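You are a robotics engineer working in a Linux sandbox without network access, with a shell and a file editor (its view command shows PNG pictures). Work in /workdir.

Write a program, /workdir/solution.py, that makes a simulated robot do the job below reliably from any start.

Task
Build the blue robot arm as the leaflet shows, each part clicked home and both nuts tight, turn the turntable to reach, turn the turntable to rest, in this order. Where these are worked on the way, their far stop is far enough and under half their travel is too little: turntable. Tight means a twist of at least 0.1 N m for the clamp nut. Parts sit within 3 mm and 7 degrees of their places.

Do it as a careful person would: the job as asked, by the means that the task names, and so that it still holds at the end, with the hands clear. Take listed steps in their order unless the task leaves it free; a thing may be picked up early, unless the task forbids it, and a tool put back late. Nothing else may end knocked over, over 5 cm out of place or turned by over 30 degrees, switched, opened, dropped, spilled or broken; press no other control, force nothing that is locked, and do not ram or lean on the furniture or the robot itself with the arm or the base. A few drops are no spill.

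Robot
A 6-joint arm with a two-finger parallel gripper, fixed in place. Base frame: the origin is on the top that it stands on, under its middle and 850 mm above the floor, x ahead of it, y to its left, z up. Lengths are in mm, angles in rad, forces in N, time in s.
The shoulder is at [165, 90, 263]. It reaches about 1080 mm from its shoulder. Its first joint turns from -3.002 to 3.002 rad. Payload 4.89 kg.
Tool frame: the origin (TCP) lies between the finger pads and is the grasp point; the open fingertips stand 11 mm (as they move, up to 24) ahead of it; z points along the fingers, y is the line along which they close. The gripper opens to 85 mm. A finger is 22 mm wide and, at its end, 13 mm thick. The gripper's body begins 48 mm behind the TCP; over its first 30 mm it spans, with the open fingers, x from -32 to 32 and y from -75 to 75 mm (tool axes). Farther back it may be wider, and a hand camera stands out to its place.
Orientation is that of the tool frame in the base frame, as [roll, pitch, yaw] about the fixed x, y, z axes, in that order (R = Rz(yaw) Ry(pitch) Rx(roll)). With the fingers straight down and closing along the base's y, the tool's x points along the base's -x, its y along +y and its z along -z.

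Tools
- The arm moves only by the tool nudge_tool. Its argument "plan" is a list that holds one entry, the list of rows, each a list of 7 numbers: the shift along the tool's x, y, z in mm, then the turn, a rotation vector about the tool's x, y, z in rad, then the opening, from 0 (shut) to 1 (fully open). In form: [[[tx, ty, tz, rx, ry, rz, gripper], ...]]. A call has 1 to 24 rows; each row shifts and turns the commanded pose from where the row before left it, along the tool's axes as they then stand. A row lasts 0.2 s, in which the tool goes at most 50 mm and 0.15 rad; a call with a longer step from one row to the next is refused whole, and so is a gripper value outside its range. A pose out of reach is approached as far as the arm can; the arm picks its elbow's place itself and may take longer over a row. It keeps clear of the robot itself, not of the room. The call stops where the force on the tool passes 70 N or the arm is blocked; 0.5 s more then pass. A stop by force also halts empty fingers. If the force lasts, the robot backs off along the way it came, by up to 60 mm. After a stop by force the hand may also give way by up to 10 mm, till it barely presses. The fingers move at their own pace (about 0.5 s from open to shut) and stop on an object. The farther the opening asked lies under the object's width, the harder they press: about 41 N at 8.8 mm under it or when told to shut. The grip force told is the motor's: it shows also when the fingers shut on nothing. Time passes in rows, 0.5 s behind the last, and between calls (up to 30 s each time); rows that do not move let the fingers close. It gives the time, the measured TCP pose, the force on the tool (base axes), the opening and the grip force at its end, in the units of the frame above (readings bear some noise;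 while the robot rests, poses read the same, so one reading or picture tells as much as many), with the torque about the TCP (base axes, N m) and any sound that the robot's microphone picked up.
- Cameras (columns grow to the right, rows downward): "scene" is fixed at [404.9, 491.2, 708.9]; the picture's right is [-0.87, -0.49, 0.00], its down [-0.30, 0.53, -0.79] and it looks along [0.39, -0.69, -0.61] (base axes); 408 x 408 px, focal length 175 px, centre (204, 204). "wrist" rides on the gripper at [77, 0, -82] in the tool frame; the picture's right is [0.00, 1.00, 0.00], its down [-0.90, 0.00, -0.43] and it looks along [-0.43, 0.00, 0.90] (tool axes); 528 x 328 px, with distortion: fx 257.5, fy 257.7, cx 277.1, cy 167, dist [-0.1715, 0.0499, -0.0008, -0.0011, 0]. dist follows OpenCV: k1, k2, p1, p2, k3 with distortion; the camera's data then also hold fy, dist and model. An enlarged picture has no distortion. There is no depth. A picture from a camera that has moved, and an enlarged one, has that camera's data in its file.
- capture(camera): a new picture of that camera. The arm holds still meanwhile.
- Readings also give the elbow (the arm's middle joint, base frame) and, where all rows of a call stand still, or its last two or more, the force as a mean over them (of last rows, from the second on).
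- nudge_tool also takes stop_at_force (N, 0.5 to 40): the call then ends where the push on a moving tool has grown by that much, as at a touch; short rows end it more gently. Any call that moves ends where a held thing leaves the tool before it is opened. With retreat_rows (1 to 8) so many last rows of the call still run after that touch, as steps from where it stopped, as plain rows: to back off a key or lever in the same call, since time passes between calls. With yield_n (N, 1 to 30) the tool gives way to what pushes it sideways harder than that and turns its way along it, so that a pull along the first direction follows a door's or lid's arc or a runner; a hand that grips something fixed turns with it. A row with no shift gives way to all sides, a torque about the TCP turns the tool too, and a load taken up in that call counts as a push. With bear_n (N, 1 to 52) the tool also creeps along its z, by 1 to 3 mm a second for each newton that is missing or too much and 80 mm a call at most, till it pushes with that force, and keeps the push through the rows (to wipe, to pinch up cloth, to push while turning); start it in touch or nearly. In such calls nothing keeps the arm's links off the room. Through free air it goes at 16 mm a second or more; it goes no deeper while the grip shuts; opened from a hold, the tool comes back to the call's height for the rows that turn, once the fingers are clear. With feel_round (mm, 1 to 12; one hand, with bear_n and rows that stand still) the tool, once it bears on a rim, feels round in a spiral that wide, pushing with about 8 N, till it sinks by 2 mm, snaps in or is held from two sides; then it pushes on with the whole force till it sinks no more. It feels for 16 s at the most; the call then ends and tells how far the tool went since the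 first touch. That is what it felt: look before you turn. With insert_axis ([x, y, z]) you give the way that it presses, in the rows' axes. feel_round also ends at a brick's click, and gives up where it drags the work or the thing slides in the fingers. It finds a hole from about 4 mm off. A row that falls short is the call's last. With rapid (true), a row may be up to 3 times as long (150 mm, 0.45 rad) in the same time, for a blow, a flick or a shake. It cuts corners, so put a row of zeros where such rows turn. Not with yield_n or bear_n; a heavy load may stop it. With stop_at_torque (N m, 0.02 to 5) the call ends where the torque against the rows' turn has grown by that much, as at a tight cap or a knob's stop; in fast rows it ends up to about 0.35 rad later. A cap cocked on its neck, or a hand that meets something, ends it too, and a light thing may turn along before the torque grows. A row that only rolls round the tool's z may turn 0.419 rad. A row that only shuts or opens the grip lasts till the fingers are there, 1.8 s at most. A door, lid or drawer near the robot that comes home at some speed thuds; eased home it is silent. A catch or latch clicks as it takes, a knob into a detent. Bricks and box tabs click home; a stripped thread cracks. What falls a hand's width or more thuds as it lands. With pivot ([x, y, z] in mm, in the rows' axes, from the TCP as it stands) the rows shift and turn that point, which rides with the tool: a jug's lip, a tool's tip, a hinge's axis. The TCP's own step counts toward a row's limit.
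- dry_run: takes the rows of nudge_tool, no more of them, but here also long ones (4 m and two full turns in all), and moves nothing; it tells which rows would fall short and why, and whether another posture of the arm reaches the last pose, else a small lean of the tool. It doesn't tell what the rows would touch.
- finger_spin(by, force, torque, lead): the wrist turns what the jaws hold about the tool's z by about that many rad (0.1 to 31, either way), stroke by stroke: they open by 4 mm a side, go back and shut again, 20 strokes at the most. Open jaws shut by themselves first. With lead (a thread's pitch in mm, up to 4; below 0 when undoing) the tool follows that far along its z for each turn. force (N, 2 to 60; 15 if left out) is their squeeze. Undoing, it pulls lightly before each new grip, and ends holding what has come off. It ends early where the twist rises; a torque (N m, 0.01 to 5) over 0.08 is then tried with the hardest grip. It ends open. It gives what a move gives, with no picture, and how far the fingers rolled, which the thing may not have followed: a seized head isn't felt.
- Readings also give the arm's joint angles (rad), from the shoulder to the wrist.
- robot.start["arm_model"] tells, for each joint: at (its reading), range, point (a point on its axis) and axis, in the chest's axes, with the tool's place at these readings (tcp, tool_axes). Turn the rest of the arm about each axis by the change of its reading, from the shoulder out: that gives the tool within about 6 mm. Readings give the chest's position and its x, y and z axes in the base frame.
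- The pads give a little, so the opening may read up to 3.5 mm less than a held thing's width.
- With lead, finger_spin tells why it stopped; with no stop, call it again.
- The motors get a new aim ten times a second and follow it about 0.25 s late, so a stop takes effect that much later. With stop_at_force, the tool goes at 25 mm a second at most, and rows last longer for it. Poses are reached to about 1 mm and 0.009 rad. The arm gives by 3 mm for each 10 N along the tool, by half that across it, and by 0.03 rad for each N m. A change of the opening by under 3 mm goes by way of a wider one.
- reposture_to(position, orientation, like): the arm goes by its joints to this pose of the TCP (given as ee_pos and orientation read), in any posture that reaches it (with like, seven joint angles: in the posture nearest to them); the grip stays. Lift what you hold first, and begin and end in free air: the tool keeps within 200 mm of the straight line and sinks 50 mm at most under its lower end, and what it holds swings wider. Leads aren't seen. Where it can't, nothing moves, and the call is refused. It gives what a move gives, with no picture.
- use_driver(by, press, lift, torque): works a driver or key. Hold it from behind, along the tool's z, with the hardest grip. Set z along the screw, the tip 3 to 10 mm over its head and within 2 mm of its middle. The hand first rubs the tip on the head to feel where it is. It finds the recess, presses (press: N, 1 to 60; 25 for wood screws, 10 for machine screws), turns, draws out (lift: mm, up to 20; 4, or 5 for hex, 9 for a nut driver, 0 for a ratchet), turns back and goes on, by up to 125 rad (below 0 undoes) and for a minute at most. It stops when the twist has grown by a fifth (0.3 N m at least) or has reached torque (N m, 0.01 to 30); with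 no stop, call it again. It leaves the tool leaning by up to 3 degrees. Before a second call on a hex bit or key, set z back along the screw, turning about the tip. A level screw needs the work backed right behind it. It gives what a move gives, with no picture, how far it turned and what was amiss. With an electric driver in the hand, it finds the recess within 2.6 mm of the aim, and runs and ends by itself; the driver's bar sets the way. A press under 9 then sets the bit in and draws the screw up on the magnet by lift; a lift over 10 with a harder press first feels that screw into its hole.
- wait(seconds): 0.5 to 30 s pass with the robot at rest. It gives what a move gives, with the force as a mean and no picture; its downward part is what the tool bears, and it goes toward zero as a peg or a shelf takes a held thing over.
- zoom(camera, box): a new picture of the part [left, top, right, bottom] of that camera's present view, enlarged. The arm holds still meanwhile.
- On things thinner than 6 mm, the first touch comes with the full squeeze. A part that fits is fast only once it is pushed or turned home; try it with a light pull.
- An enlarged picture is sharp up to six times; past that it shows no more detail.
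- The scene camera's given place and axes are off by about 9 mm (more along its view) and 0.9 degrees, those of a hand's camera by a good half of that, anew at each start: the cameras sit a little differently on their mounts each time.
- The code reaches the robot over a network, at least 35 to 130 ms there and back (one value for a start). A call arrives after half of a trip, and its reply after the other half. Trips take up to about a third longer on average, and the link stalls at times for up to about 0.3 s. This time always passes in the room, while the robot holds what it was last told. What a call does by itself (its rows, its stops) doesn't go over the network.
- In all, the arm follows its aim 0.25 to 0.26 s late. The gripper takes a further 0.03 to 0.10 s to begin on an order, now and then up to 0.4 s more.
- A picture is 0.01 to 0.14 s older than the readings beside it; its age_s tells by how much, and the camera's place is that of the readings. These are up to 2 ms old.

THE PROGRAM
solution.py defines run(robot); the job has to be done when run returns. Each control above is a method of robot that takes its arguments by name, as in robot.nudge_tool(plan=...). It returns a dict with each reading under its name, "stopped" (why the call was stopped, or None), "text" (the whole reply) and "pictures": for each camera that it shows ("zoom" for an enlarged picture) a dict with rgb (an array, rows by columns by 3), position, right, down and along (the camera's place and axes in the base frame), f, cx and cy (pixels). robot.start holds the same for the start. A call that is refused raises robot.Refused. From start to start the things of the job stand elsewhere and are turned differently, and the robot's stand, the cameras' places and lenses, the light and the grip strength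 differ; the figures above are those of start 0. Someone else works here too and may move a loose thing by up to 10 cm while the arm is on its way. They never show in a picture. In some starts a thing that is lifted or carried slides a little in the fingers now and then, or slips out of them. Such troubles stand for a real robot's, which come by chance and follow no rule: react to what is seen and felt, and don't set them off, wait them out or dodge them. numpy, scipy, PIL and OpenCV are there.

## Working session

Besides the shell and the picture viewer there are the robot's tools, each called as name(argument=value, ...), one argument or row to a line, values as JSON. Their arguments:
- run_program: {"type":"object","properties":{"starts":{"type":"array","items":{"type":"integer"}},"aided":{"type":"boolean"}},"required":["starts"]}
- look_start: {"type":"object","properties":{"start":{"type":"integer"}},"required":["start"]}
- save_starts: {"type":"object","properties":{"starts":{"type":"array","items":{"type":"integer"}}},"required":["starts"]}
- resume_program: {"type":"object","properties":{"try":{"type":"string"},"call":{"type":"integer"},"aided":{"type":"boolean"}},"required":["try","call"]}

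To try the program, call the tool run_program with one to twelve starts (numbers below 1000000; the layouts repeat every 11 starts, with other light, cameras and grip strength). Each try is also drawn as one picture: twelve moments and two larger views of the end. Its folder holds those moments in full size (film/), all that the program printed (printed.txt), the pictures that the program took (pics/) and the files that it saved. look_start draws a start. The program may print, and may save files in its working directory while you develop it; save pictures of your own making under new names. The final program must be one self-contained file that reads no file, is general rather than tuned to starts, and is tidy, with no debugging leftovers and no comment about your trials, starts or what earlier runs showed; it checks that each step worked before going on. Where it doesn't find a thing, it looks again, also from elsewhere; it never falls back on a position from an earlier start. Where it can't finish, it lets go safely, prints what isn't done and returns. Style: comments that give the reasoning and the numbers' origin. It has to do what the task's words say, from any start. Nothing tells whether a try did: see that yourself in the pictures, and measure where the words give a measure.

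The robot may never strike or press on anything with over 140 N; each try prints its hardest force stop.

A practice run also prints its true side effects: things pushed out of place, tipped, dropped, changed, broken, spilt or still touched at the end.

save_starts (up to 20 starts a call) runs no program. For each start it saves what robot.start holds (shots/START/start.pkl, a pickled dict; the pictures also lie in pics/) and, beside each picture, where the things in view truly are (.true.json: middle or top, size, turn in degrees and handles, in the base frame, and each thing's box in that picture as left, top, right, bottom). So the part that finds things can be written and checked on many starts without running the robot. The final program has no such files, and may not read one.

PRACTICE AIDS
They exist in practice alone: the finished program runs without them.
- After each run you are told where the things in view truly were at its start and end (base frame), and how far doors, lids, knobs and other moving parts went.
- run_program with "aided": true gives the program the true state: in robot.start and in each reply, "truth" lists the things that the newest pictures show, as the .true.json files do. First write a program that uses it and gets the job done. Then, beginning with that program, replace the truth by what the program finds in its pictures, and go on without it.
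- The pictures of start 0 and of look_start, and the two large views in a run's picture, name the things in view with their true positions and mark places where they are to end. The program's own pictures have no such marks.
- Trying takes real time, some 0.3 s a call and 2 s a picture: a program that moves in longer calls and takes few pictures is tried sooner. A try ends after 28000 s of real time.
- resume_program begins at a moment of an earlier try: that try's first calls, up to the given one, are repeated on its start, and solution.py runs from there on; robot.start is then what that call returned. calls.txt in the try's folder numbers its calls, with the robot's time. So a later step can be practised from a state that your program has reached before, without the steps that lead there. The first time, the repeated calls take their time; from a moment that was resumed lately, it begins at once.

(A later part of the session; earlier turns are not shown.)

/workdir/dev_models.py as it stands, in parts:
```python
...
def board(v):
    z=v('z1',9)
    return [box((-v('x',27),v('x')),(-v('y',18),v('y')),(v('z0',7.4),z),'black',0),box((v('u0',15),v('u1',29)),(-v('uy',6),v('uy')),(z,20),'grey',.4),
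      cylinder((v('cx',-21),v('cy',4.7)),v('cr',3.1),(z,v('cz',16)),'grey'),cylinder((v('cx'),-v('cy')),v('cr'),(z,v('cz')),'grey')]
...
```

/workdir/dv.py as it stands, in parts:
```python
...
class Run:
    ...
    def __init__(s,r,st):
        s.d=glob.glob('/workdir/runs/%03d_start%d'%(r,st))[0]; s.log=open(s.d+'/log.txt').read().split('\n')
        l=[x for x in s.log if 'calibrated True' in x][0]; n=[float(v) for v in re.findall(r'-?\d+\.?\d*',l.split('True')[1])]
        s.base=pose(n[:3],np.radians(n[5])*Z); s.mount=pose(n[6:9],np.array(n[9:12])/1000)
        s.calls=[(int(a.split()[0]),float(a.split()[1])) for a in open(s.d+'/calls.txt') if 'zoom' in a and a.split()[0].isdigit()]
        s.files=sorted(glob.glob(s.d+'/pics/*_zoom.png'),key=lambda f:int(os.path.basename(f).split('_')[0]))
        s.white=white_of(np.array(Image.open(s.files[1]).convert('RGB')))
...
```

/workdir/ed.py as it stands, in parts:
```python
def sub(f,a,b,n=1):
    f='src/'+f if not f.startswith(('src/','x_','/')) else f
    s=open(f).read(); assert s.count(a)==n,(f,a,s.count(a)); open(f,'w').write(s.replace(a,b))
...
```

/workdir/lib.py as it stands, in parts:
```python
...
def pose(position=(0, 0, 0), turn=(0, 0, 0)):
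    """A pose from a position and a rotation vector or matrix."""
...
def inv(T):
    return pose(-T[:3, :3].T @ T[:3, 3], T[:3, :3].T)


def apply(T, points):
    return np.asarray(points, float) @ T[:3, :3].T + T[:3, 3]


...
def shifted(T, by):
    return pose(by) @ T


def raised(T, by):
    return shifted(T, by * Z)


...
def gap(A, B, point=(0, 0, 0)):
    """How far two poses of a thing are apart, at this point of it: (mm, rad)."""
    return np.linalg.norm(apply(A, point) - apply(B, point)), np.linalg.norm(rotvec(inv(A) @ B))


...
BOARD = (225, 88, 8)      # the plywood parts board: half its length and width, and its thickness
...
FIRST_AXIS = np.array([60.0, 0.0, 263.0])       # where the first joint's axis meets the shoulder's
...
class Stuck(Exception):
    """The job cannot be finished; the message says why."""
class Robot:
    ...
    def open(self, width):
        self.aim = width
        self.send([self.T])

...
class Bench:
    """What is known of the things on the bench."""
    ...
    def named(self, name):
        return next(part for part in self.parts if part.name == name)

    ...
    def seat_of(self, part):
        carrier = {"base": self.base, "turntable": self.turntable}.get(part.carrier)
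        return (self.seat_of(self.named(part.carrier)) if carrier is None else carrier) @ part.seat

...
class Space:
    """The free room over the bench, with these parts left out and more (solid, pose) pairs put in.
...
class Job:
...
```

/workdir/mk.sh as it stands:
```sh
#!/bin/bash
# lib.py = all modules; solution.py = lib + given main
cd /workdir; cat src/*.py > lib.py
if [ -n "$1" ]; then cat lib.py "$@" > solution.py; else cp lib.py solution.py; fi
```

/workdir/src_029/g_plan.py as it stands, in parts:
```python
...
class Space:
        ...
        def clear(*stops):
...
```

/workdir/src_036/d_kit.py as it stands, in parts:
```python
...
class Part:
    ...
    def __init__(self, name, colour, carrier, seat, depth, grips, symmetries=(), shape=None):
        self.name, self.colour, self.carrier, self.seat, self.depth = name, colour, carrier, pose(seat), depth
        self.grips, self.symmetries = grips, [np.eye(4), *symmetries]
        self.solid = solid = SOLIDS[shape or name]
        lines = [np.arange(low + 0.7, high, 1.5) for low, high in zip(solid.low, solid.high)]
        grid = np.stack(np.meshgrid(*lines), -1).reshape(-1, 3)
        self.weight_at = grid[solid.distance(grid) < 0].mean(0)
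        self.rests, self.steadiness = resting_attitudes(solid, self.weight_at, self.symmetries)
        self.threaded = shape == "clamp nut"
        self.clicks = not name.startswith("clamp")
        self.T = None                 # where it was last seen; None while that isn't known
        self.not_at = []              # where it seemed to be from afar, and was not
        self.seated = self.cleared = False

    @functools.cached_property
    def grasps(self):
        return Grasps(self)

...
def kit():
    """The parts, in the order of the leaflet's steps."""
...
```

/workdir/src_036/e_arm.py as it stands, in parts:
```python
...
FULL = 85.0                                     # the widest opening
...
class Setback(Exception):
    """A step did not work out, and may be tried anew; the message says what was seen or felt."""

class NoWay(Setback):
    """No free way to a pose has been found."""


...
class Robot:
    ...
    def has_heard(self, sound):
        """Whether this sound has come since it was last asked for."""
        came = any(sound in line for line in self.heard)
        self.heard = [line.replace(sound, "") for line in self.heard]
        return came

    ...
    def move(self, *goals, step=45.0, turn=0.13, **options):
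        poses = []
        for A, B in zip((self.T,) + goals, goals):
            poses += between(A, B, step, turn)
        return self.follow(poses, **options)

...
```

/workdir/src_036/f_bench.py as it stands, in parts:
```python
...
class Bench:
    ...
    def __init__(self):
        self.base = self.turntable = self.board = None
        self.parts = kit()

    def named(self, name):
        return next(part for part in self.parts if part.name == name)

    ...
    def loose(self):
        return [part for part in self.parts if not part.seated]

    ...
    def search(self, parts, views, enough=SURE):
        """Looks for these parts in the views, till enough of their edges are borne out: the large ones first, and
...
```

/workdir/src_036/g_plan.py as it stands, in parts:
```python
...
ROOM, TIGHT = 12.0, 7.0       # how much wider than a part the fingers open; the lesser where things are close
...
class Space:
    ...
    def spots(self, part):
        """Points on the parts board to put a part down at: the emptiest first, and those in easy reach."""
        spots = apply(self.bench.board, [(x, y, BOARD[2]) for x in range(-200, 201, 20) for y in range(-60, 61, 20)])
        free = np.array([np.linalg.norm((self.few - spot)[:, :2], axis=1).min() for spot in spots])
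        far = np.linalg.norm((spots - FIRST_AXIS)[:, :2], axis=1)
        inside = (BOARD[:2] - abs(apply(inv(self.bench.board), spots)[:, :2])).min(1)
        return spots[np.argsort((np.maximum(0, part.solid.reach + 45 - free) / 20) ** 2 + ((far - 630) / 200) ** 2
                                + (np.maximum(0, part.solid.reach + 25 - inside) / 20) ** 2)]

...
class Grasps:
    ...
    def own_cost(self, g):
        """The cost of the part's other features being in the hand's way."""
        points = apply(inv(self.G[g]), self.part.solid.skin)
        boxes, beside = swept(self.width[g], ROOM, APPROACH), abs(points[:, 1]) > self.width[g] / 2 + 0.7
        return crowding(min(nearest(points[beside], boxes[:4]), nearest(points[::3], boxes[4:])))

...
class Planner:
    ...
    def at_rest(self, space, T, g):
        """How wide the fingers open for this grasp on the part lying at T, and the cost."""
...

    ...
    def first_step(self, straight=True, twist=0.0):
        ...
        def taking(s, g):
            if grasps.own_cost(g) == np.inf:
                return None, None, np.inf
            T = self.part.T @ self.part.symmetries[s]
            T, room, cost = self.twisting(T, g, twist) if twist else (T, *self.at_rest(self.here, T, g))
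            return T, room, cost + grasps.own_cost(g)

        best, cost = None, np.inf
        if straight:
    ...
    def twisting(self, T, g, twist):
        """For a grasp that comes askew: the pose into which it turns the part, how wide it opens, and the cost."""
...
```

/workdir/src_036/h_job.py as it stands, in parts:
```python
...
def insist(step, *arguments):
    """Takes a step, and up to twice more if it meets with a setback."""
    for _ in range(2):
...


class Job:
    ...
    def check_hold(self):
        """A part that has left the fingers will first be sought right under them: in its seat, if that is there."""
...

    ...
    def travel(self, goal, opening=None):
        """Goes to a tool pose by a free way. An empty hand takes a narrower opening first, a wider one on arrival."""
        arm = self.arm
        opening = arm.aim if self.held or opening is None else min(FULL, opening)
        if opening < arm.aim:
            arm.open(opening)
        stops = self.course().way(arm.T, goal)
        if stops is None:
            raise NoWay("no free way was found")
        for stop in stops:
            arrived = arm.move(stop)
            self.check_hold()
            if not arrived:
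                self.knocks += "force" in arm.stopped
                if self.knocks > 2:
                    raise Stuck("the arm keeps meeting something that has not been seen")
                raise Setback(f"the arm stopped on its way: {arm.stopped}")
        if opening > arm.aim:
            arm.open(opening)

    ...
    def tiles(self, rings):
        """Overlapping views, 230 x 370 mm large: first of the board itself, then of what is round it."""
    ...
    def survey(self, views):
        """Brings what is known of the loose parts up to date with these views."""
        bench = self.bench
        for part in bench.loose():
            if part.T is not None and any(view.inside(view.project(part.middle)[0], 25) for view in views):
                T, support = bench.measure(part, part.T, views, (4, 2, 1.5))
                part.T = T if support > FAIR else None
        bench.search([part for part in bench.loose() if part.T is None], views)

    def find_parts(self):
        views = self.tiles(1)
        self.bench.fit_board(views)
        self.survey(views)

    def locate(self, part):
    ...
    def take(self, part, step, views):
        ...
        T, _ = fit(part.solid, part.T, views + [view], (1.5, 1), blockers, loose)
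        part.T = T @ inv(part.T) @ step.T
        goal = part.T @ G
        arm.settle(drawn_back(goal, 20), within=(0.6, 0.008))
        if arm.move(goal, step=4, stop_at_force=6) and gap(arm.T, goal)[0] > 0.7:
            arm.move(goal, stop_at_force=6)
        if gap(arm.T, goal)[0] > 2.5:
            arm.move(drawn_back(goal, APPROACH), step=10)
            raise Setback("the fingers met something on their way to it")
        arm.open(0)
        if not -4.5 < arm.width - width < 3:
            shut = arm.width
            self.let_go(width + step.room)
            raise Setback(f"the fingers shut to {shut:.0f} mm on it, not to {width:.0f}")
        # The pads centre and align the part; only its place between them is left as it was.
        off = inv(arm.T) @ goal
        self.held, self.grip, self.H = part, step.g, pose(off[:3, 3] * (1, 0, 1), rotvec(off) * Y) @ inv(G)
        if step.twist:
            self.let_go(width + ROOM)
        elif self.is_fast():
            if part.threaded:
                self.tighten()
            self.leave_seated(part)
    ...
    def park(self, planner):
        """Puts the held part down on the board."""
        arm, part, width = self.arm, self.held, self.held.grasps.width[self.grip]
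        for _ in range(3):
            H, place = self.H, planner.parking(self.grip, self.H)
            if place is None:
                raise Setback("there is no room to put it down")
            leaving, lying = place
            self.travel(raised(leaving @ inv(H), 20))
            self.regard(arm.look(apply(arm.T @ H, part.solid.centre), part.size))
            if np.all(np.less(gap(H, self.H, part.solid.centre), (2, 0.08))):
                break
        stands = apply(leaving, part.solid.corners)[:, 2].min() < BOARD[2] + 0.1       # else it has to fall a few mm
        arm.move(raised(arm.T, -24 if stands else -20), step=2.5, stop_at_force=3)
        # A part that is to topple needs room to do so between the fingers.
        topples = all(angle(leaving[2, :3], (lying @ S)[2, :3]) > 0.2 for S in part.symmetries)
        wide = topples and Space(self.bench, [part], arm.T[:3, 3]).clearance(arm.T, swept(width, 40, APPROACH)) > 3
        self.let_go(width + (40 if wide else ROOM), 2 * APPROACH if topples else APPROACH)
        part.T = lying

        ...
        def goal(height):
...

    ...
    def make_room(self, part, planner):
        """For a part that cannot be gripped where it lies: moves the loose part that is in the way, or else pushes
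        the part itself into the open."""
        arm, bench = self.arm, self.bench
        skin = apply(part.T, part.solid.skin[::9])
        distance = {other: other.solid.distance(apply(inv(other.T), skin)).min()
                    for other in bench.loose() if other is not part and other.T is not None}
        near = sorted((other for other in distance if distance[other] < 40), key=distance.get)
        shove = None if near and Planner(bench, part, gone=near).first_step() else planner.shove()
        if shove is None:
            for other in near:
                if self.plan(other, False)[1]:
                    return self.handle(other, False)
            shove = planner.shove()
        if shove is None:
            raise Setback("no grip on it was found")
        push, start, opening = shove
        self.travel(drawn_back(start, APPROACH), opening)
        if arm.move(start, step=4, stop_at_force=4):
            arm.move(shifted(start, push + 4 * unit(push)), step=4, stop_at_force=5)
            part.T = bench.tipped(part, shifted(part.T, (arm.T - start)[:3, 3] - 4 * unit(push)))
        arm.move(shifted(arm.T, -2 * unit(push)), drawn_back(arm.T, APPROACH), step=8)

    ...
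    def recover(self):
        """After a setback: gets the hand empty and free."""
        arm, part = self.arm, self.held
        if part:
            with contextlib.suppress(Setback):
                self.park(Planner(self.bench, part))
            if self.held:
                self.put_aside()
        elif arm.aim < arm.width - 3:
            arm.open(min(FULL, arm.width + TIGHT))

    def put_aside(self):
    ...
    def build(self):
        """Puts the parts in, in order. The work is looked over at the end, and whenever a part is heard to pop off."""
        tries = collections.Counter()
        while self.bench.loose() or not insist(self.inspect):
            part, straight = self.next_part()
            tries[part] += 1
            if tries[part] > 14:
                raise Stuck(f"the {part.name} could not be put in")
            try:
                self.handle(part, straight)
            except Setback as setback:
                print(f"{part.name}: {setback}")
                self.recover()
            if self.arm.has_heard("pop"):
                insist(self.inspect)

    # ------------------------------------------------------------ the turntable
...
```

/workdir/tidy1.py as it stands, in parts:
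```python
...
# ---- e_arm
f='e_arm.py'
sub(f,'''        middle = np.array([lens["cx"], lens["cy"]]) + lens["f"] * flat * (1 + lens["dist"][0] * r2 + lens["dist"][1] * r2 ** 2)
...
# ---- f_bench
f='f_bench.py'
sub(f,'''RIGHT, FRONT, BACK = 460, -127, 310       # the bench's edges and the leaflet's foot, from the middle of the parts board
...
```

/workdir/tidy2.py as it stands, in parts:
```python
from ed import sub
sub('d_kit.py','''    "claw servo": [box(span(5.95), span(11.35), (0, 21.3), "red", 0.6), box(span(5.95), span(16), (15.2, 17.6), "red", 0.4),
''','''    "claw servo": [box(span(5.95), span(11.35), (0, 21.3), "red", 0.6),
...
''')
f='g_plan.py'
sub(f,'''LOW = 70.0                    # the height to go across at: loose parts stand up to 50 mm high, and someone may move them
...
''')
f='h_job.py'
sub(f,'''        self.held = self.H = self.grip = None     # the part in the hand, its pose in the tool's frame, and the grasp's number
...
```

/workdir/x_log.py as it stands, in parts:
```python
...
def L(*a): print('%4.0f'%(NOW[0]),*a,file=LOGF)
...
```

View /workdir/m.png

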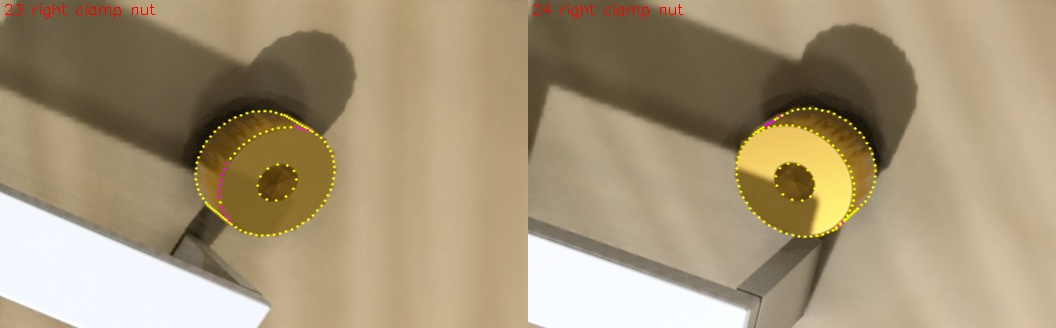

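```bash
cd /workdir && cat > t57.py <<'EOF'
exec(open('dv.py').read())
b=Bench(); b.base=b.turntable=np.eye(4)
rows=[]
for f in sorted(glob.glob('runs/03[0-6]_start*/log.txt')):
    cur=None; pk=None
    for l in open(f):
        if '==' in l: cur=l.split('==')[1].split('  ')[0].replace('ASIDE','').split(' rt')[0].strip(); pk=None
        if ' parking [' in l:
            n=[float(v) for v in re.findall(r'-?\d+\.?\d*',l.split('parking')[1])]
            pk=pose(n[:3],Rotation.from_euler('xyz',n[3:6],degrees=True).as_matrix())
        elif pk is not None and "'stop_at_force': 3}" in l and 'h=' in l:
            p=b.named(cur); h=float(l.split('h=')[1].split()[0])
            e=h-(min((pk@S)[2,3] for S in p.symmetries)-b.seat_of(p)[2,3])
            rows.append((e,f,cur,l[:5])); pk=None
e=np.array([r[0] for r in rows]); print(len(e),np.percentile(e,[0,5,25,50,75,95,99,100]))
for r in sorted(rows)[-14:]: print('%.1f'%r[0],*r[1:])
EOF
python3 t57.py; grep -h "SETBACK" runs/03[0-6]_start*/log.txt | cut -c7- | sed 's/[0-9]\+/N/g' | cut -c1-90 | sort | uniq -c | sort -rn
```

```text
91 [-1.2  -0.75 -0.2   0.1   0.5   1.9   7.82 24.2 ]
0.7 runs/036_start89/log.txt upper arm  847 
0.8 runs/036_start92/log.txt battery pack  162 
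0.8 runs/033_start25/log.txt control board  265 
0.9 runs/033_start28/log.txt battery pack  232 
1.1 runs/032_start65/log.txt blue claw finger 1254 
1.2 runs/030_start51/log.txt battery pack  154 
1.3 runs/035_start75/log.txt control board  215 
1.3 runs/032_start63/log.txt upper arm  851 
1.7 runs/032_start61/log.txt upper arm  822 
2.1 runs/032_start65/log.txt forearm 1462 
2.7 runs/033_start25/log.txt green claw finger 1810 
2.9 runs/030_start51/log.txt right clamp nut  616 
6.0 runs/030_start56/log.txt upper arm  881 
24.2 runs/036_start80/log.txt right clamp nut  576 
     83  SETBACK it slipped out of the fingers
     54  SETBACK no free way was found
     39  SETBACK no grip on it was found
     20  SETBACK it no longer lies where it did
     14  SETBACK the fingers met something on their way to it
     13  SETBACK the camera cannot be brought there
      9  SETBACK the arm stopped on its way: stopped in row N: the force on the tool passed its li
      6  SETBACK the arm stopped on its way: stopped in row N: the held thing left the tool; the c
      4  SETBACK the fingers shut to N mm on it, not to N
      4  SETBACK as it is held now, the fingers would be in the way
      2  SETBACK it did not go into its seat
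      1  SETBACK it has slid too far in the fingers to be spun
```

```bash
cd /workdir && cat > e6.py <<'EOF'
from ed import sub
sub('e_arm.py','''class NoWay(Setback):
    """No free way to a pose has been found."""
''','''class Blocked(Setback):
    """Something is in the way, or is thought to be: a loose part may have been moved since it was last seen."""


class NoWay(Blocked):
    """No free way to a pose has been found."""
''')
sub('d_kit.py','''        self.not_at = []              # where it seemed to be from afar, and was not
''','''        self.not_at = []              # where it seemed to be from afar, and was not
        self.balked = []              # the lines along which the fingers were to close on it, and met something
''')
sub('f_bench.py','''        self.parts = kit()

    def named''','''        self.parts = kit()
        self.felt = []                # spots on the parts board at which something has been felt, and not yet seen

    def named''')
sub('g_plan.py','''        free = np.array([np.linalg.norm((self.few - spot)[:, :2], axis=1).min() for spot in spots])
''','''        taken = np.vstack([self.few, *self.bench.felt])
        free = np.array([np.linalg.norm((taken - spot)[:, :2], axis=1).min() for spot in spots])
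''')
sub('g_plan.py','''            T, room, cost = self.twisting(T, g, twist) if twist else (T, *self.at_rest(self.here, T, g))
            return T, room, cost + grasps.own_cost(g)
''','''            T, room, cost = self.twisting(T, g, twist) if twist else (T, *self.at_rest(self.here, T, g))
            balks = sum(abs(line @ (T @ grasps.G[g])[:3, 1]) > 0.8 for line in self.part.balked)
            return T, room, cost + grasps.own_cost(g) + 4 * balks
''')
f='h_job.py'
sub(f,'''                raise Setback(f"the arm stopped on its way: {arm.stopped}")
''','''                raise Blocked(f"the arm stopped on its way: {arm.stopped}")
''')
sub(f,'''        bench.search([part for part in bench.loose() if part.T is None], views)

''','''        bench.search([part for part in bench.loose() if part.T is None], views)

    def look_round(self):
        self.survey(self.tiles(1))
        self.bench.felt.clear()

''')
sub(f,'''            raise Setback("the fingers met something on their way to it")
''','''            part.balked.append(goal[:3, 1])
            raise Blocked("the fingers met something on their way to it")
''')
sub(f,'''            raise Setback(f"the fingers shut to {shut:.0f} mm on it, not to {width:.0f}")
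''','''            part.balked.append(goal[:3, 1])
            raise Blocked(f"the fingers shut to {shut:.0f} mm on it, not to {width:.0f}")
        part.balked.clear()
''')
sub(f,'''                raise Setback("there is no room to put it down")
''','''                raise Blocked("there is no room to put it down")
''')
sub(f,'''        arm.move(raised(arm.T, -24 if stands else -20), step=2.5, stop_at_force=3)
''','''        above = arm.T
        arm.move(raised(above, -24 if stands else -20), step=2.5, stop_at_force=3)
        self.check_hold()
        if gap(above, arm.T)[0] < 12:
            self.bench.felt.append(apply(leaving, part.solid.centre))
            arm.move(raised(above, 15), step=8)
            raise Blocked("something is in the way where it was to be put down")
''')
sub(f,'''            raise Setback("no grip on it was found")
''','''            raise Blocked("no grip on it was found")
''')
sub(f,'''        elif arm.aim < arm.width - 3:
            arm.open(min(FULL, arm.width + TIGHT))
''','''        if arm.aim == 0:
            arm.open(min(FULL, arm.width + TIGHT))
''')
sub(f,'''                self.recover()
            if self.arm.has_heard("pop"):''','''                self.recover()
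                if isinstance(setback, Blocked):
                    insist(self.look_round)
            if self.arm.has_heard("pop"):''')
EOF
python3 e6.py && ./mk.sh x_log.py && python3 -c "import solution" && grep -n "arm.open(\|\.aim" src/h_job.py src/e_arm.py
```

```text
src/h_job.py:41:        opening = arm.aim if self.held or opening is None else min(FULL, opening)
src/h_job.py:42:        if opening < arm.aim:
src/h_job.py:43:            arm.open(opening)
src/h_job.py:55:        if opening > arm.aim:
src/h_job.py:56:            arm.open(opening)
src/h_job.py:147:            arm.open(0)
src/h_job.py:301:        arm.open(0)
src/h_job.py:345:        arm.open(min(FULL, opening))
src/h_job.py:454:            arm.aim = width + 8                       # as the call leaves the fingers
src/h_job.py:463:            arm.open(0)
src/h_job.py:466:            arm.open(width + 8)
src/h_job.py:554:        if arm.aim == 0:
src/h_job.py:555:            arm.open(min(FULL, arm.width + TIGHT))
src/e_arm.py:119:        self.aim = FULL                   # the opening that is asked for
src/e_arm.py:152:            rows.append([*map(float, step[:3, 3]), *map(float, rotvec(step)), float(np.clip(self.aim / FULL, 0, 1))])
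src/e_arm.py:180:        self.aim = width
```

```bash
cd /workdir && cat > x_stale.py <<'EOF'

# ======== dev: a neighbour is believed elsewhere, and the part is parked on / beside it
PK=[0]; LURE=[None]
_park=Job.park
def park(s,planner):
    b=s.bench
    if not b.felt and PK[0]<4:
        PK[0]+=1
        c=[p for p in b.loose() if p is not s.held and p.T is not None and np.all(abs(apply(inv(b.board),p.middle)[:2])<(190,55))]
        if c:
            v=min(c,key=lambda p:abs(np.linalg.norm((p.middle-FIRST_AXIS)[:2])-600))
            m=v.middle*(1,1,0)+BOARD[2]*Z
            LURE[0]=m if PK[0]%2 else m+b.board[:3,0]*(v.solid.reach+8)
            v.T=shifted(v.T,b.board[:3,1]*(95 if apply(inv(b.board),m)[1]<0 else -95)); L('  STALE',v.name,m)
    try: return _park(s,planner)
    finally: LURE[0]=None
Job.park=park
_spots=Space.spots
Space.spots=lambda s,p: _spots(s,p) if LURE[0] is None else np.vstack([[LURE[0]]*12,_spots(s,p)])
_h=Job.handle
def handle(s,p,straight=True):
    if p.name=='forearm' and straight: raise Stuck('test over')
    return _h(s,p,straight)
Job.handle=handle
EOF
./mk.sh x_log.py x_stale.py && python3 -c "import solution"; for s in 80 81 82 83 84 85 86 87 88 89 90; do echo $s $(grep -c " parking " runs/036_start$s/log.txt) $(awk '/==/{n=$3" "$4} / parking /{printf "%s; ", n}' runs/036_start$s/log.txt); done
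```

```text
80 1 right clamp;
81 3 battery pack; left clamp; forearm rt;
82 2 left clamp; right clamp;
83 1 right clamp;
84 3 shoulder servo; shoulder servo; left clamp;
85 2 right clamp; upper arm;
86 2 control board; upper arm;
87 2 right clamp; blue claw;
88 3 control board; right clamp; claw servo;
89 2 control board; upper arm;
90 1 upper arm;
```

run_program(
  starts=[80,81,82,84,86,88],
)

```text
start 80: the program ran to its end; ended at 1038 s after 520 calls; force stops 0; side effects: none; picture: runs/037_start80/film.png
truly, at the start (base frame, mm): robot arm base middle [771.0, -481.0, 31.0], turned -45.0 degrees; clamp bar middle [552.0, -410.0, 11.0], turned 29.0 degrees; control board middle [595.0, -583.0, 18.0], turned 61.0 degrees; battery pack middle [567.0, -658.0, 19.0], turned 131.0 degrees; shoulder servo middle [476.0, -607.0, 25.0], turned 137.0 degrees; clamp nut middle [285.0, -224.0, 7.0], turned -34.0 degrees; upper arm middle [352.0, -327.0, 25.0], turned -2.0 degrees; elbow servo middle [490.0, -346.0, 24.0], turned 173.0 degrees; servo clip middle [494.0, -472.0, 21.0], turned 35.0 degrees; forearm middle [372.0, -434.0, 28.0], turned 62.0 degrees; claw plate middle [835.0, -706.0, 11.0], turned 170.0 degrees; claw finger middle [735.0, -653.0, 6.0], turned -55.0 degrees; claw finger middle [664.0, -537.0, 14.0], turned 177.0 degrees; turntable middle [762.0, -467.0, 68.0], turned to 0.0 degrees (shut 0.0, open 120.0); micro servo middle [718.0, 94.0, 211.0], turned -10.0 degrees; micro servo middle [742.0, 118.0, 211.0], turned -53.0 degrees
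truly, at the end (base frame, mm): robot arm base middle [771.0, -480.0, 31.0], turned -45.0 degrees; clamp bar middle [771.0, -458.0, 93.0], turned -45.0 degrees; control board middle [814.0, -554.0, 26.0], turned -44.0 degrees; battery pack middle [851.0, -515.0, 22.0], turned -45.0 degrees; shoulder servo middle [760.0, -467.0, 88.0], turned -45.0 degrees; clamp nut middle [746.0, -433.0, 104.0], turned 117.0 degrees; clamp nut middle [795.0, -481.0, 104.0], turned -29.0 degrees; upper arm middle [740.0, -459.0, 145.0], turned -45.0 degrees; elbow servo middle [735.0, -462.0, 209.0], turned -45.0 degrees; servo clip middle [745.0, -451.0, 199.0], turned 135.0 degrees; forearm middle [372.0, -434.0, 28.0], turned 62.0 degrees; claw plate middle [835.0, -706.0, 11.0], turned 170.0 degrees; claw servo middle [614.0, -436.0, 15.0], turned -63.0 degrees; claw finger middle [522.0, -497.0, 14.0], turned -29.0 degrees; claw finger middle [664.0, -537.0, 14.0], turned 177.0 degrees; turntable middle [761.0, -466.0, 68.0], turned to 0.1 degrees (shut 0.0, open 120.0)
truly, parts that move: turntable turns from 0 (shut) to 120 (open) degrees: 0 at the start, 0 to 0.8 on the way, 0.1 at the end; boards drawer slides from 0 (shut) to 118 (open) mm: 0 at the start, 0 to 0 on the way, 0 at the end; terminals drawer slides from 0 (shut) to 118 (open) mm: 0 at the start, 0 to 0 on the way, 0 at the end; proto drawer slides from 0 (shut) to 118 (open) mm: 0 at the start, 0 to 0 on the way, 0 at the end; fifth-lowest-row far-right drawer slides from 0 (shut) to 118 (open) mm: 4 at the start, 4 to 4 on the way, 4 at the end; servo tester switch turns from -12 (shut) to 12 (open) degrees: -12 at the start, -12 to -12 on the way, -12 at the end; servo angle dial turns from -90 (shut) to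 90 (open) degrees: -0 at the start, -0 to -0 on the way, -0 at the end
right clamp nut: something is in the way where it was to be put down
Giving up test over
Not done: the forearm is not in; the claw plate is not in; the claw servo is not in; the green claw finger is not in; the blue claw finger is not in; the turntable was not turned to REACH; the turntable was not turned back to REST.

start 81: the program ran to its end; ended at 1062 s after 541 calls; force stops 0; side effects: none; picture: runs/037_start81/film.png
truly, at the start (base frame, mm): robot arm base middle [885.0, 205.0, 31.0], turned 0.0 degrees; clamp bar middle [719.0, 1.0, 12.0], turned -143.0 degrees; control board middle [674.0, 128.0, 10.0], turned 13.0 degrees; battery pack middle [1052.0, -49.0, 11.0], turned -68.0 degrees; shoulder servo middle [811.0, -84.0, 27.0], turned -88.0 degrees; clamp nut middle [474.0, 12.0, 7.0], turned 162.0 degrees; clamp nut middle [748.0, -110.0, 7.0], turned -57.0 degrees; upper arm middle [459.0, 78.0, 23.0], turned 79.0 degrees; elbow servo middle [418.0, 21.0, 18.0], turned -163.0 degrees; servo clip middle [568.0, -16.0, 21.0], turned -152.0 degrees; forearm middle [632.0, -118.0, 7.0], turned -165.0 degrees; claw plate middle [1022.0, 65.0, 11.0], turned -161.0 degrees; claw servo middle [803.0, 9.0, 23.0], turned 121.0 degrees; claw finger middle [974.0, -27.0, 6.0], turned -7.0 degrees; claw finger middle [848.0, 71.0, 14.0], turned 73.0 degrees; turntable middle [869.0, 208.0, 68.0], turned to 0.0 degrees (shut 0.0, open 120.0)
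truly, at the end (base frame, mm): robot arm base middle [884.0, 205.0, 31.0], turned 0.0 degrees; clamp bar middle [869.0, 222.0, 93.0], turned 180.0 degrees; control board middle [967.0, 184.0, 26.0], turned 1.0 degrees; battery pack middle [966.0, 238.0, 21.0], turned 0.0 degrees; shoulder servo middle [868.0, 207.0, 88.0], turned 0.0 degrees; clamp nut middle [834.0, 221.0, 104.0], turned 154.0 degrees; clamp nut middle [902.0, 221.0, 104.0], turned -13.0 degrees; upper arm middle [848.0, 198.0, 145.0], turned 0.0 degrees; elbow servo middle [846.0, 193.0, 209.0], turned 0.0 degrees; servo clip middle [846.0, 207.0, 199.0], turned -180.0 degrees; forearm middle [632.0, -118.0, 7.0], turned -165.0 degrees; claw plate middle [1022.0, 65.0, 11.0], turned -161.0 degrees; claw servo middle [803.0, 9.0, 23.0], turned 122.0 degrees; claw finger middle [974.0, -27.0, 6.0], turned -7.0 degrees; claw finger middle [848.0, 71.0, 14.0], turned 74.0 degrees; turntable middle [868.0, 208.0, 68.0], turned to 0.0 degrees (shut 0.0, open 120.0)
truly, parts that move: turntable turns from 0 (shut) to 120 (open) degrees: 0 at the start, 0 to 0.2 on the way, 0 at the end
battery pack: something is in the way where it was to be put down
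left clamp nut: something is in the way where it was to be put down
Giving up test over
Not done: the forearm is not in; the claw plate is not in; the claw servo is not in; the green claw finger is not in; the blue claw finger is not in; the turntable was not turned to REACH; the turntable was not turned back to REST.

start 82: the program ran to its end; ended at 1024 s after 523 calls; force stops 0; side effects: none; picture: runs/037_start82/film.png
truly, at the start (base frame, mm): robot arm base middle [885.0, 205.0, 31.0], turned 0.0 degrees; clamp bar middle [1030.0, 37.0, 4.0], turned 98.0 degrees; control board middle [896.0, 52.0, 18.0], turned 88.0 degrees; battery pack middle [927.0, -17.0, 19.0], turned 38.0 degrees; shoulder servo middle [574.0, 106.0, 25.0], turned 32.0 degrees; clamp nut middle [859.0, -95.0, 7.0], turned -144.0 degrees; clamp nut middle [482.0, 123.0, 7.0], turned 177.0 degrees; upper arm middle [670.0, 117.0, 23.0], turned -54.0 degrees; elbow servo middle [700.0, -16.0, 26.0], turned -65.0 degrees; servo clip middle [447.0, 41.0, 13.0], turned -170.0 degrees; forearm middle [697.0, -97.0, 20.0], turned 175.0 degrees; claw plate middle [793.0, 76.0, 19.0], turned 163.0 degrees; claw servo middle [807.0, -4.0, 23.0], turned -46.0 degrees; claw finger middle [525.0, -13.0, 14.0], turned -70.0 degrees; claw finger middle [805.0, -52.0, 14.0], turned 0.0 degrees; turntable middle [869.0, 208.0, 68.0], turned to 0.0 degrees (shut 0.0, open 120.0)
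truly, at the end (base frame, mm): robot arm base middle [884.0, 205.0, 31.0], turned 0.0 degrees; clamp bar middle [868.0, 221.0, 93.0], turned 179.0 degrees; battery pack middle [966.0, 237.0, 21.0], turned 0.0 degrees; shoulder servo middle [868.0, 207.0, 88.0], turned 0.0 degrees; clamp nut middle [834.0, 221.0, 104.0], turned -155.0 degrees; clamp nut middle [902.0, 221.0, 104.0], turned 172.0 degrees; upper arm middle [848.0, 198.0, 145.0], turned -1.0 degrees; elbow servo middle [847.0, 193.0, 209.0], turned 0.0 degrees; servo clip middle [847.0, 207.0, 199.0], turned 0.0 degrees; forearm middle [697.0, -97.0, 20.0], turned 175.0 degrees; claw plate middle [793.0, 76.0, 19.0], turned 163.0 degrees; claw servo middle [807.0, -4.0, 23.0], turned -46.0 degrees; claw finger middle [525.0, -13.0, 14.0], turned -70.0 degrees; claw finger middle [805.0, -52.0, 14.0], turned 0.0 degrees; turntable middle [868.0, 208.0, 68.0], turned to 0.0 degrees (shut 0.0, open 120.0); plywood parts board middle [710.0, 5.0, 12.0], turned 0.0 degrees
truly, parts that move: turntable turns from 0 (shut) to 120 (open) degrees: 0 at the start, 0 to 1.8 on the way, 0 at the end
left clamp nut: something is in the way where it was to be put down
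servo clip: it no longer lies where it did
Giving up test over
Not done: the forearm is not in; the claw plate is not in; the claw servo is not in; the green claw finger is not in; the blue claw finger is not in; the turntable was not turned to REACH; the turntable was not turned back to REST.

start 84: the program ran to its end; ended at 988 s after 488 calls; force stops 0; side effects: none; picture: runs/037_start84/film.png
truly, at the start (base frame, mm): robot arm base middle [867.0, 200.0, 31.0], turned -3.0 degrees; control board middle [965.0, 53.0, 10.0], turned 121.0 degrees; battery pack middle [619.0, -89.0, 18.0], turned 79.0 degrees; shoulder servo middle [519.0, 128.0, 19.0], turned 85.0 degrees; clamp nut middle [308.0, 65.0, 7.0], turned 26.0 degrees; upper arm middle [421.0, 69.0, 27.0], turned 110.0 degrees; elbow servo middle [358.0, -35.0, 18.0], turned -103.0 degrees; servo clip middle [555.0, -46.0, 21.0], turned 121.0 degrees; forearm middle [719.0, -85.0, 28.0], turned -164.0 degrees; claw plate middle [712.0, 56.0, 19.0], turned 3.0 degrees; claw servo middle [459.0, -100.0, 15.0], turned -61.0 degrees; claw finger middle [722.0, 0.0, 14.0], turned 179.0 degrees; claw finger middle [604.0, 105.0, 10.0], turned -167.0 degrees; turntable middle [851.0, 204.0, 68.0], turned to 0.0 degrees (shut 0.0, open 120.0); robot arm leaflet middle [562.0, 409.0, 133.0], turned -1.0 degrees; gears drawer middle [461.0, 619.0, 307.0], slid to 0.0 (shut 0.0, open 118.0)
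truly, at the end (base frame, mm): robot arm base middle [866.0, 201.0, 31.0], turned -3.0 degrees; clamp bar middle [850.0, 217.0, 93.0], turned 176.0 degrees; battery pack middle [950.0, 228.0, 21.0], turned -3.0 degrees; shoulder servo middle [850.0, 203.0, 88.0], turned -4.0 degrees; clamp nut middle [817.0, 220.0, 104.0], turned 20.0 degrees; clamp nut middle [885.0, 216.0, 104.0], turned 169.0 degrees; upper arm middle [830.0, 196.0, 145.0], turned -4.0 degrees; elbow servo middle [828.0, 191.0, 209.0], turned -4.0 degrees; servo clip middle [829.0, 205.0, 199.0], turned 177.0 degrees; forearm middle [719.0, -85.0, 28.0], turned -164.0 degrees; claw plate middle [712.0, 56.0, 19.0], turned 3.0 degrees; claw servo middle [459.0, -100.0, 15.0], turned -61.0 degrees; claw finger middle [722.0, 0.0, 14.0], turned 179.0 degrees; claw finger middle [604.0, 106.0, 10.0], turned -167.0 degrees; turntable middle [850.0, 205.0, 68.0], turned to 0.0 degrees (shut 0.0, open 120.0); plywood parts board middle [610.0, 5.0, 12.0], turned 0.0 degrees
truly, parts that move: turntable turns from 0 (shut) to 120 (open) degrees: 0 at the start, 0 to 0.9 on the way, 0 at the end; gears drawer slides from 0 (shut) to 118 (open) mm: 0 at the start, 0 to 0 on the way, 0 at the end; wire drawer slides from 0 (shut) to 118 (open) mm: 0 at the start, 0 to 0 on the way, 0 at the end; boards drawer slides from 0 (shut) to 118 (open) mm: 0 at the start, 0 to 0 on the way, 0 at the end; motors drawer slides from 0 (shut) to 118 (open) mm: 0 at the start, 0 to 0 on the way, 0 at the end; fifth-lowest-row far-right drawer slides from 0 (shut) to 118 (open) mm: 4 at the start, 4 to 4 on the way, 4 at the end; sweep button slides from 0 (shut) to 3 (open) mm: -0 at the start, -0 to -0 on the way,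 -0 at the end
left clamp nut: something is in the way where it was to be put down
Giving up test over
Not done: the forearm is not in; the claw plate is not in; the claw servo is not in; the green claw finger is not in; the blue claw finger is not in; the turntable was not turned to REACH; the turntable was not turned back to REST.

start 86: the program ran to its end; ended at 1087 s after 519 calls; force stops 0; side effects: none; picture: runs/037_start86/film.png
truly, at the start (base frame, mm): robot arm base middle [885.0, 205.0, 31.0], turned 0.0 degrees; clamp bar middle [703.0, 108.0, 10.0], turned 70.0 degrees; control board middle [1037.0, 71.0, 10.0], turned 175.0 degrees; battery pack middle [889.0, -93.0, 17.0], turned 43.0 degrees; shoulder servo middle [500.0, -73.0, 27.0], turned 164.0 degrees; clamp nut middle [463.0, 123.0, 7.0], turned 25.0 degrees; upper arm middle [444.0, 58.0, 23.0], turned -119.0 degrees; elbow servo middle [601.0, -9.0, 26.0], turned -5.0 degrees; servo clip middle [758.0, -104.0, 13.0], turned -172.0 degrees; forearm middle [596.0, -109.0, 10.0], turned 152.0 degrees; claw plate middle [863.0, 44.0, 19.0], turned 88.0 degrees; claw finger middle [756.0, -3.0, 14.0], turned 4.0 degrees; claw finger middle [994.0, -52.0, 6.0], turned 140.0 degrees; turntable middle [869.0, 208.0, 68.0], turned to 0.0 degrees (shut 0.0, open 120.0); plywood parts board middle [710.0, 5.0, 12.0], turned 0.0 degrees
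truly, at the end (base frame, mm): robot arm base middle [884.0, 205.0, 31.0], turned 0.0 degrees; clamp bar middle [868.0, 221.0, 93.0], turned 0.0 degrees; battery pack middle [966.0, 238.0, 22.0], turned -1.0 degrees; shoulder servo middle [868.0, 207.0, 88.0], turned 0.0 degrees; clamp nut middle [834.0, 221.0, 104.0], turned -5.0 degrees; clamp nut middle [902.0, 222.0, 104.0], turned 134.0 degrees; upper arm middle [848.0, 198.0, 145.0], turned 0.0 degrees; elbow servo middle [846.0, 193.0, 209.0], turned 0.0 degrees; servo clip middle [846.0, 207.0, 199.0], turned 0.0 degrees; forearm middle [596.0, -109.0, 10.0], turned 152.0 degrees; claw plate middle [863.0, 44.0, 19.0], turned 88.0 degrees; claw servo middle [816.0, 112.0, 15.0], turned 81.0 degrees; claw finger middle [756.0, -3.0, 14.0], turned 4.0 degrees; claw finger middle [994.0, -52.0, 6.0], turned 140.0 degrees; turntable middle [868.0, 209.0, 68.0], turned to 0.0 degrees (shut 0.0, open 120.0); plywood parts board middle [710.0, 5.0, 12.0], turned 0.0 degrees
truly, parts that move: turntable turns from 0 (shut) to 120 (open) degrees: 0 at the start, 0 to 1 on the way, 0 at the end; fifth-lowest-row far-right drawer slides from 0 (shut) to 118 (open) mm: 4 at the start, 4 to 4 on the way, 4 at the end; motors drawer slides from 0 (shut) to 118 (open) mm: 0 at the start, 0 to 0 on the way, 0 at the end; servo angle dial turns from -90 (shut) to 90 (open) degrees: -0 at the start, -0 to -0 on the way, -0 at the end; proto drawer slides from 0 (shut) to 118 (open) mm: 0 at the start, 0 to 0 on the way, 0 at the end
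control board: something is in the way where it was to be put down
Giving up test over
Not done: the forearm is not in; the claw plate is not in; the claw servo is not in; the green claw finger is not in; the blue claw finger is not in; the turntable was not turned to REACH; the turntable was not turned back to REST.

start 88: the program ran to its end; ended at 997 s after 493 calls; force stops 0; side effects: none; picture: runs/037_start88/film.png
truly, at the start (base frame, mm): robot arm base middle [885.0, 205.0, 31.0], turned 0.0 degrees; clamp bar middle [700.0, 71.0, 12.0], turned -3.0 degrees; control board middle [996.0, 20.0, 10.0], turned -62.0 degrees; battery pack middle [919.0, -79.0, 19.0], turned 81.0 degrees; shoulder servo middle [604.0, 106.0, 24.0], turned -144.0 degrees; clamp nut middle [1074.0, -26.0, 7.0], turned -64.0 degrees; clamp nut middle [541.0, 5.0, 15.0], turned 59.0 degrees; upper arm middle [486.0, 73.0, 25.0], turned 153.0 degrees; elbow servo middle [601.0, -9.0, 26.0], turned -5.0 degrees; servo clip middle [467.0, -48.0, 17.0], turned 9.0 degrees; forearm middle [661.0, -100.0, 20.0], turned 179.0 degrees; claw plate middle [812.0, 56.0, 19.0], turned 3.0 degrees; claw servo middle [707.0, 113.0, 15.0], turned -156.0 degrees; claw finger middle [809.0, -78.0, 14.0], turned 131.0 degrees; claw finger middle [744.0, -17.0, 14.0], turned -4.0 degrees; turntable middle [869.0, 208.0, 68.0], turned to 0.0 degrees (shut 0.0, open 120.0)
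truly, at the end (base frame, mm): robot arm base middle [884.0, 206.0, 31.0], turned 0.0 degrees; clamp bar middle [868.0, 222.0, 93.0], turned 0.0 degrees; battery pack middle [966.0, 238.0, 22.0], turned 0.0 degrees; shoulder servo middle [868.0, 207.0, 88.0], turned 0.0 degrees; clamp nut middle [834.0, 222.0, 104.0], turned -170.0 degrees; clamp nut middle [902.0, 222.0, 104.0], turned 47.0 degrees; upper arm middle [848.0, 199.0, 145.0], turned -1.0 degrees; elbow servo middle [846.0, 194.0, 209.0], turned 0.0 degrees; servo clip middle [846.0, 208.0, 199.0], turned 180.0 degrees; forearm middle [661.0, -100.0, 20.0], turned 179.0 degrees; claw plate middle [812.0, 56.0, 19.0], turned 3.0 degrees; claw servo middle [707.0, 113.0, 15.0], turned -156.0 degrees; claw finger middle [809.0, -78.0, 14.0], turned 131.0 degrees; claw finger middle [744.0, -17.0, 14.0], turned -4.0 degrees; turntable middle [868.0, 209.0, 68.0], turned to 0.1 degrees (shut 0.0, open 120.0); plywood parts board middle [710.0, 5.0, 12.0], turned 0.0 degrees
truly, parts that move: turntable turns from 0 (shut) to 120 (open) degrees: 0 at the start, 0 to 1.5 on the way, 0.1 at the end
shoulder servo: it slipped out of the fingers
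left clamp nut: something is in the way where it was to be put down
Giving up test over
Not done: the forearm is not in; the claw plate is not in; the claw servo is not in; the green claw finger is not in; the blue claw finger is not in; the turntable was not turned to REACH; the turntable was not turned back to REST.
```

```bash
cd /workdir; for s in 80 81 82 84 86 88; do echo "--- $s"; grep -E "STALE|SETBACK|search [3-9]|stop_at_force': 3\} h=-" runs/037_start$s/log.txt | cut -c1-170 | tail -n +2; done
```

```text
--- 80
 570   STALE servo clip [ 493.5 -472.3    8. ]
 580      nudge_ {'stop_at_force': 3} h=-63.9 F [-0.2 -0.1  0.4] w16.7 ['stopped in row 2: force']
 580   SETBACK something is in the way where it was to be put down
 618   search 9 {'servo cli': 0.59}
 864   STALE servo clip [ 493.7 -472.3    8. ]
 875      nudge_ {'stop_at_force': 3} h=-227.4 F [-0.2  0.4  0.6] w9.2 ['stopped in row 10: force']
--- 81
 145   STALE clamp bar [718.    0.8   8. ]
 158   SETBACK something is in the way where it was to be put down
 167      nudge_ {'stop_at_force': 3} h=-1.6 F [-0.8  0.   0.1] w51.9 ['stopped in row 9: force']
 196   search 9 {'clamp bar': 0.6}
 417   STALE servo clip [567.4 -16.4   8. ]
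 424      nudge_ {'stop_at_force': 3} h=-76.4 F [-0.5  0.9  0.4] w16.3 ['stopped in row 5: force']
 425   SETBACK something is in the way where it was to be put down
 464   search 9 {'upper arm': 0.55, 'servo cli': 0.58}
--- 82
 386   STALE elbow servo [699.7 -15.1   8. ]
 400      nudge_ {'stop_at_force': 3} h=-54.4 F [-0.7 -0.3  5.1] w16.9 ['stopped in row 2: force']
 401   SETBACK something is in the way where it was to be put down
 448   search 9 {'elbow ser': 0.4}
 963   SETBACK it no longer lies where it did
--- 84
 347   STALE claw plate [712.4  55.    8. ]
 358      nudge_ {'stop_at_force': 3} h=-77.9 F [ 0.1  0.3 -0.3] w16.7 ['stopped in row 6: force']
 359   SETBACK something is in the way where it was to be put down
 368      nudge_ {'stop_at_force': 3} h=-88.8 F [-0.5  0.   0.5] w16.7 ['stopped in row 10: force']
 398   search 9 {'claw plat': 0.52}
--- 86
 190   STALE elbow servo [601.5  -9.    8. ]
 208   SETBACK something is in the way where it was to be put down
 216   SETBACK it slipped out of the fingers
 245   search 9 {'control b': 0.49, 'elbow ser': 0.45}
 899   STALE elbow servo [600.6  -9.4   8. ]
 913      nudge_ {'stop_at_force': 3} h=-74.8 F [ 0.1 -0.6  0.2] w40.0 ['stopped in row 10: force']
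--- 88
 234   SETBACK it slipped out of the fingers
 377   STALE elbow servo [601.7 -10.1   8. ]
 389      nudge_ {'stop_at_force': 3} h=-70.6 F [-0.1  0.7 -0.2] w16.7 ['stopped in row 3: force']
 391   SETBACK something is in the way where it was to be put down
 432   search 9 {'elbow ser': 0.41}
```

```bash
cd /workdir && ./mk.sh x_log.py && cp -r src src_038 && python3 -c "import solution"
```

```text
(no output)
```

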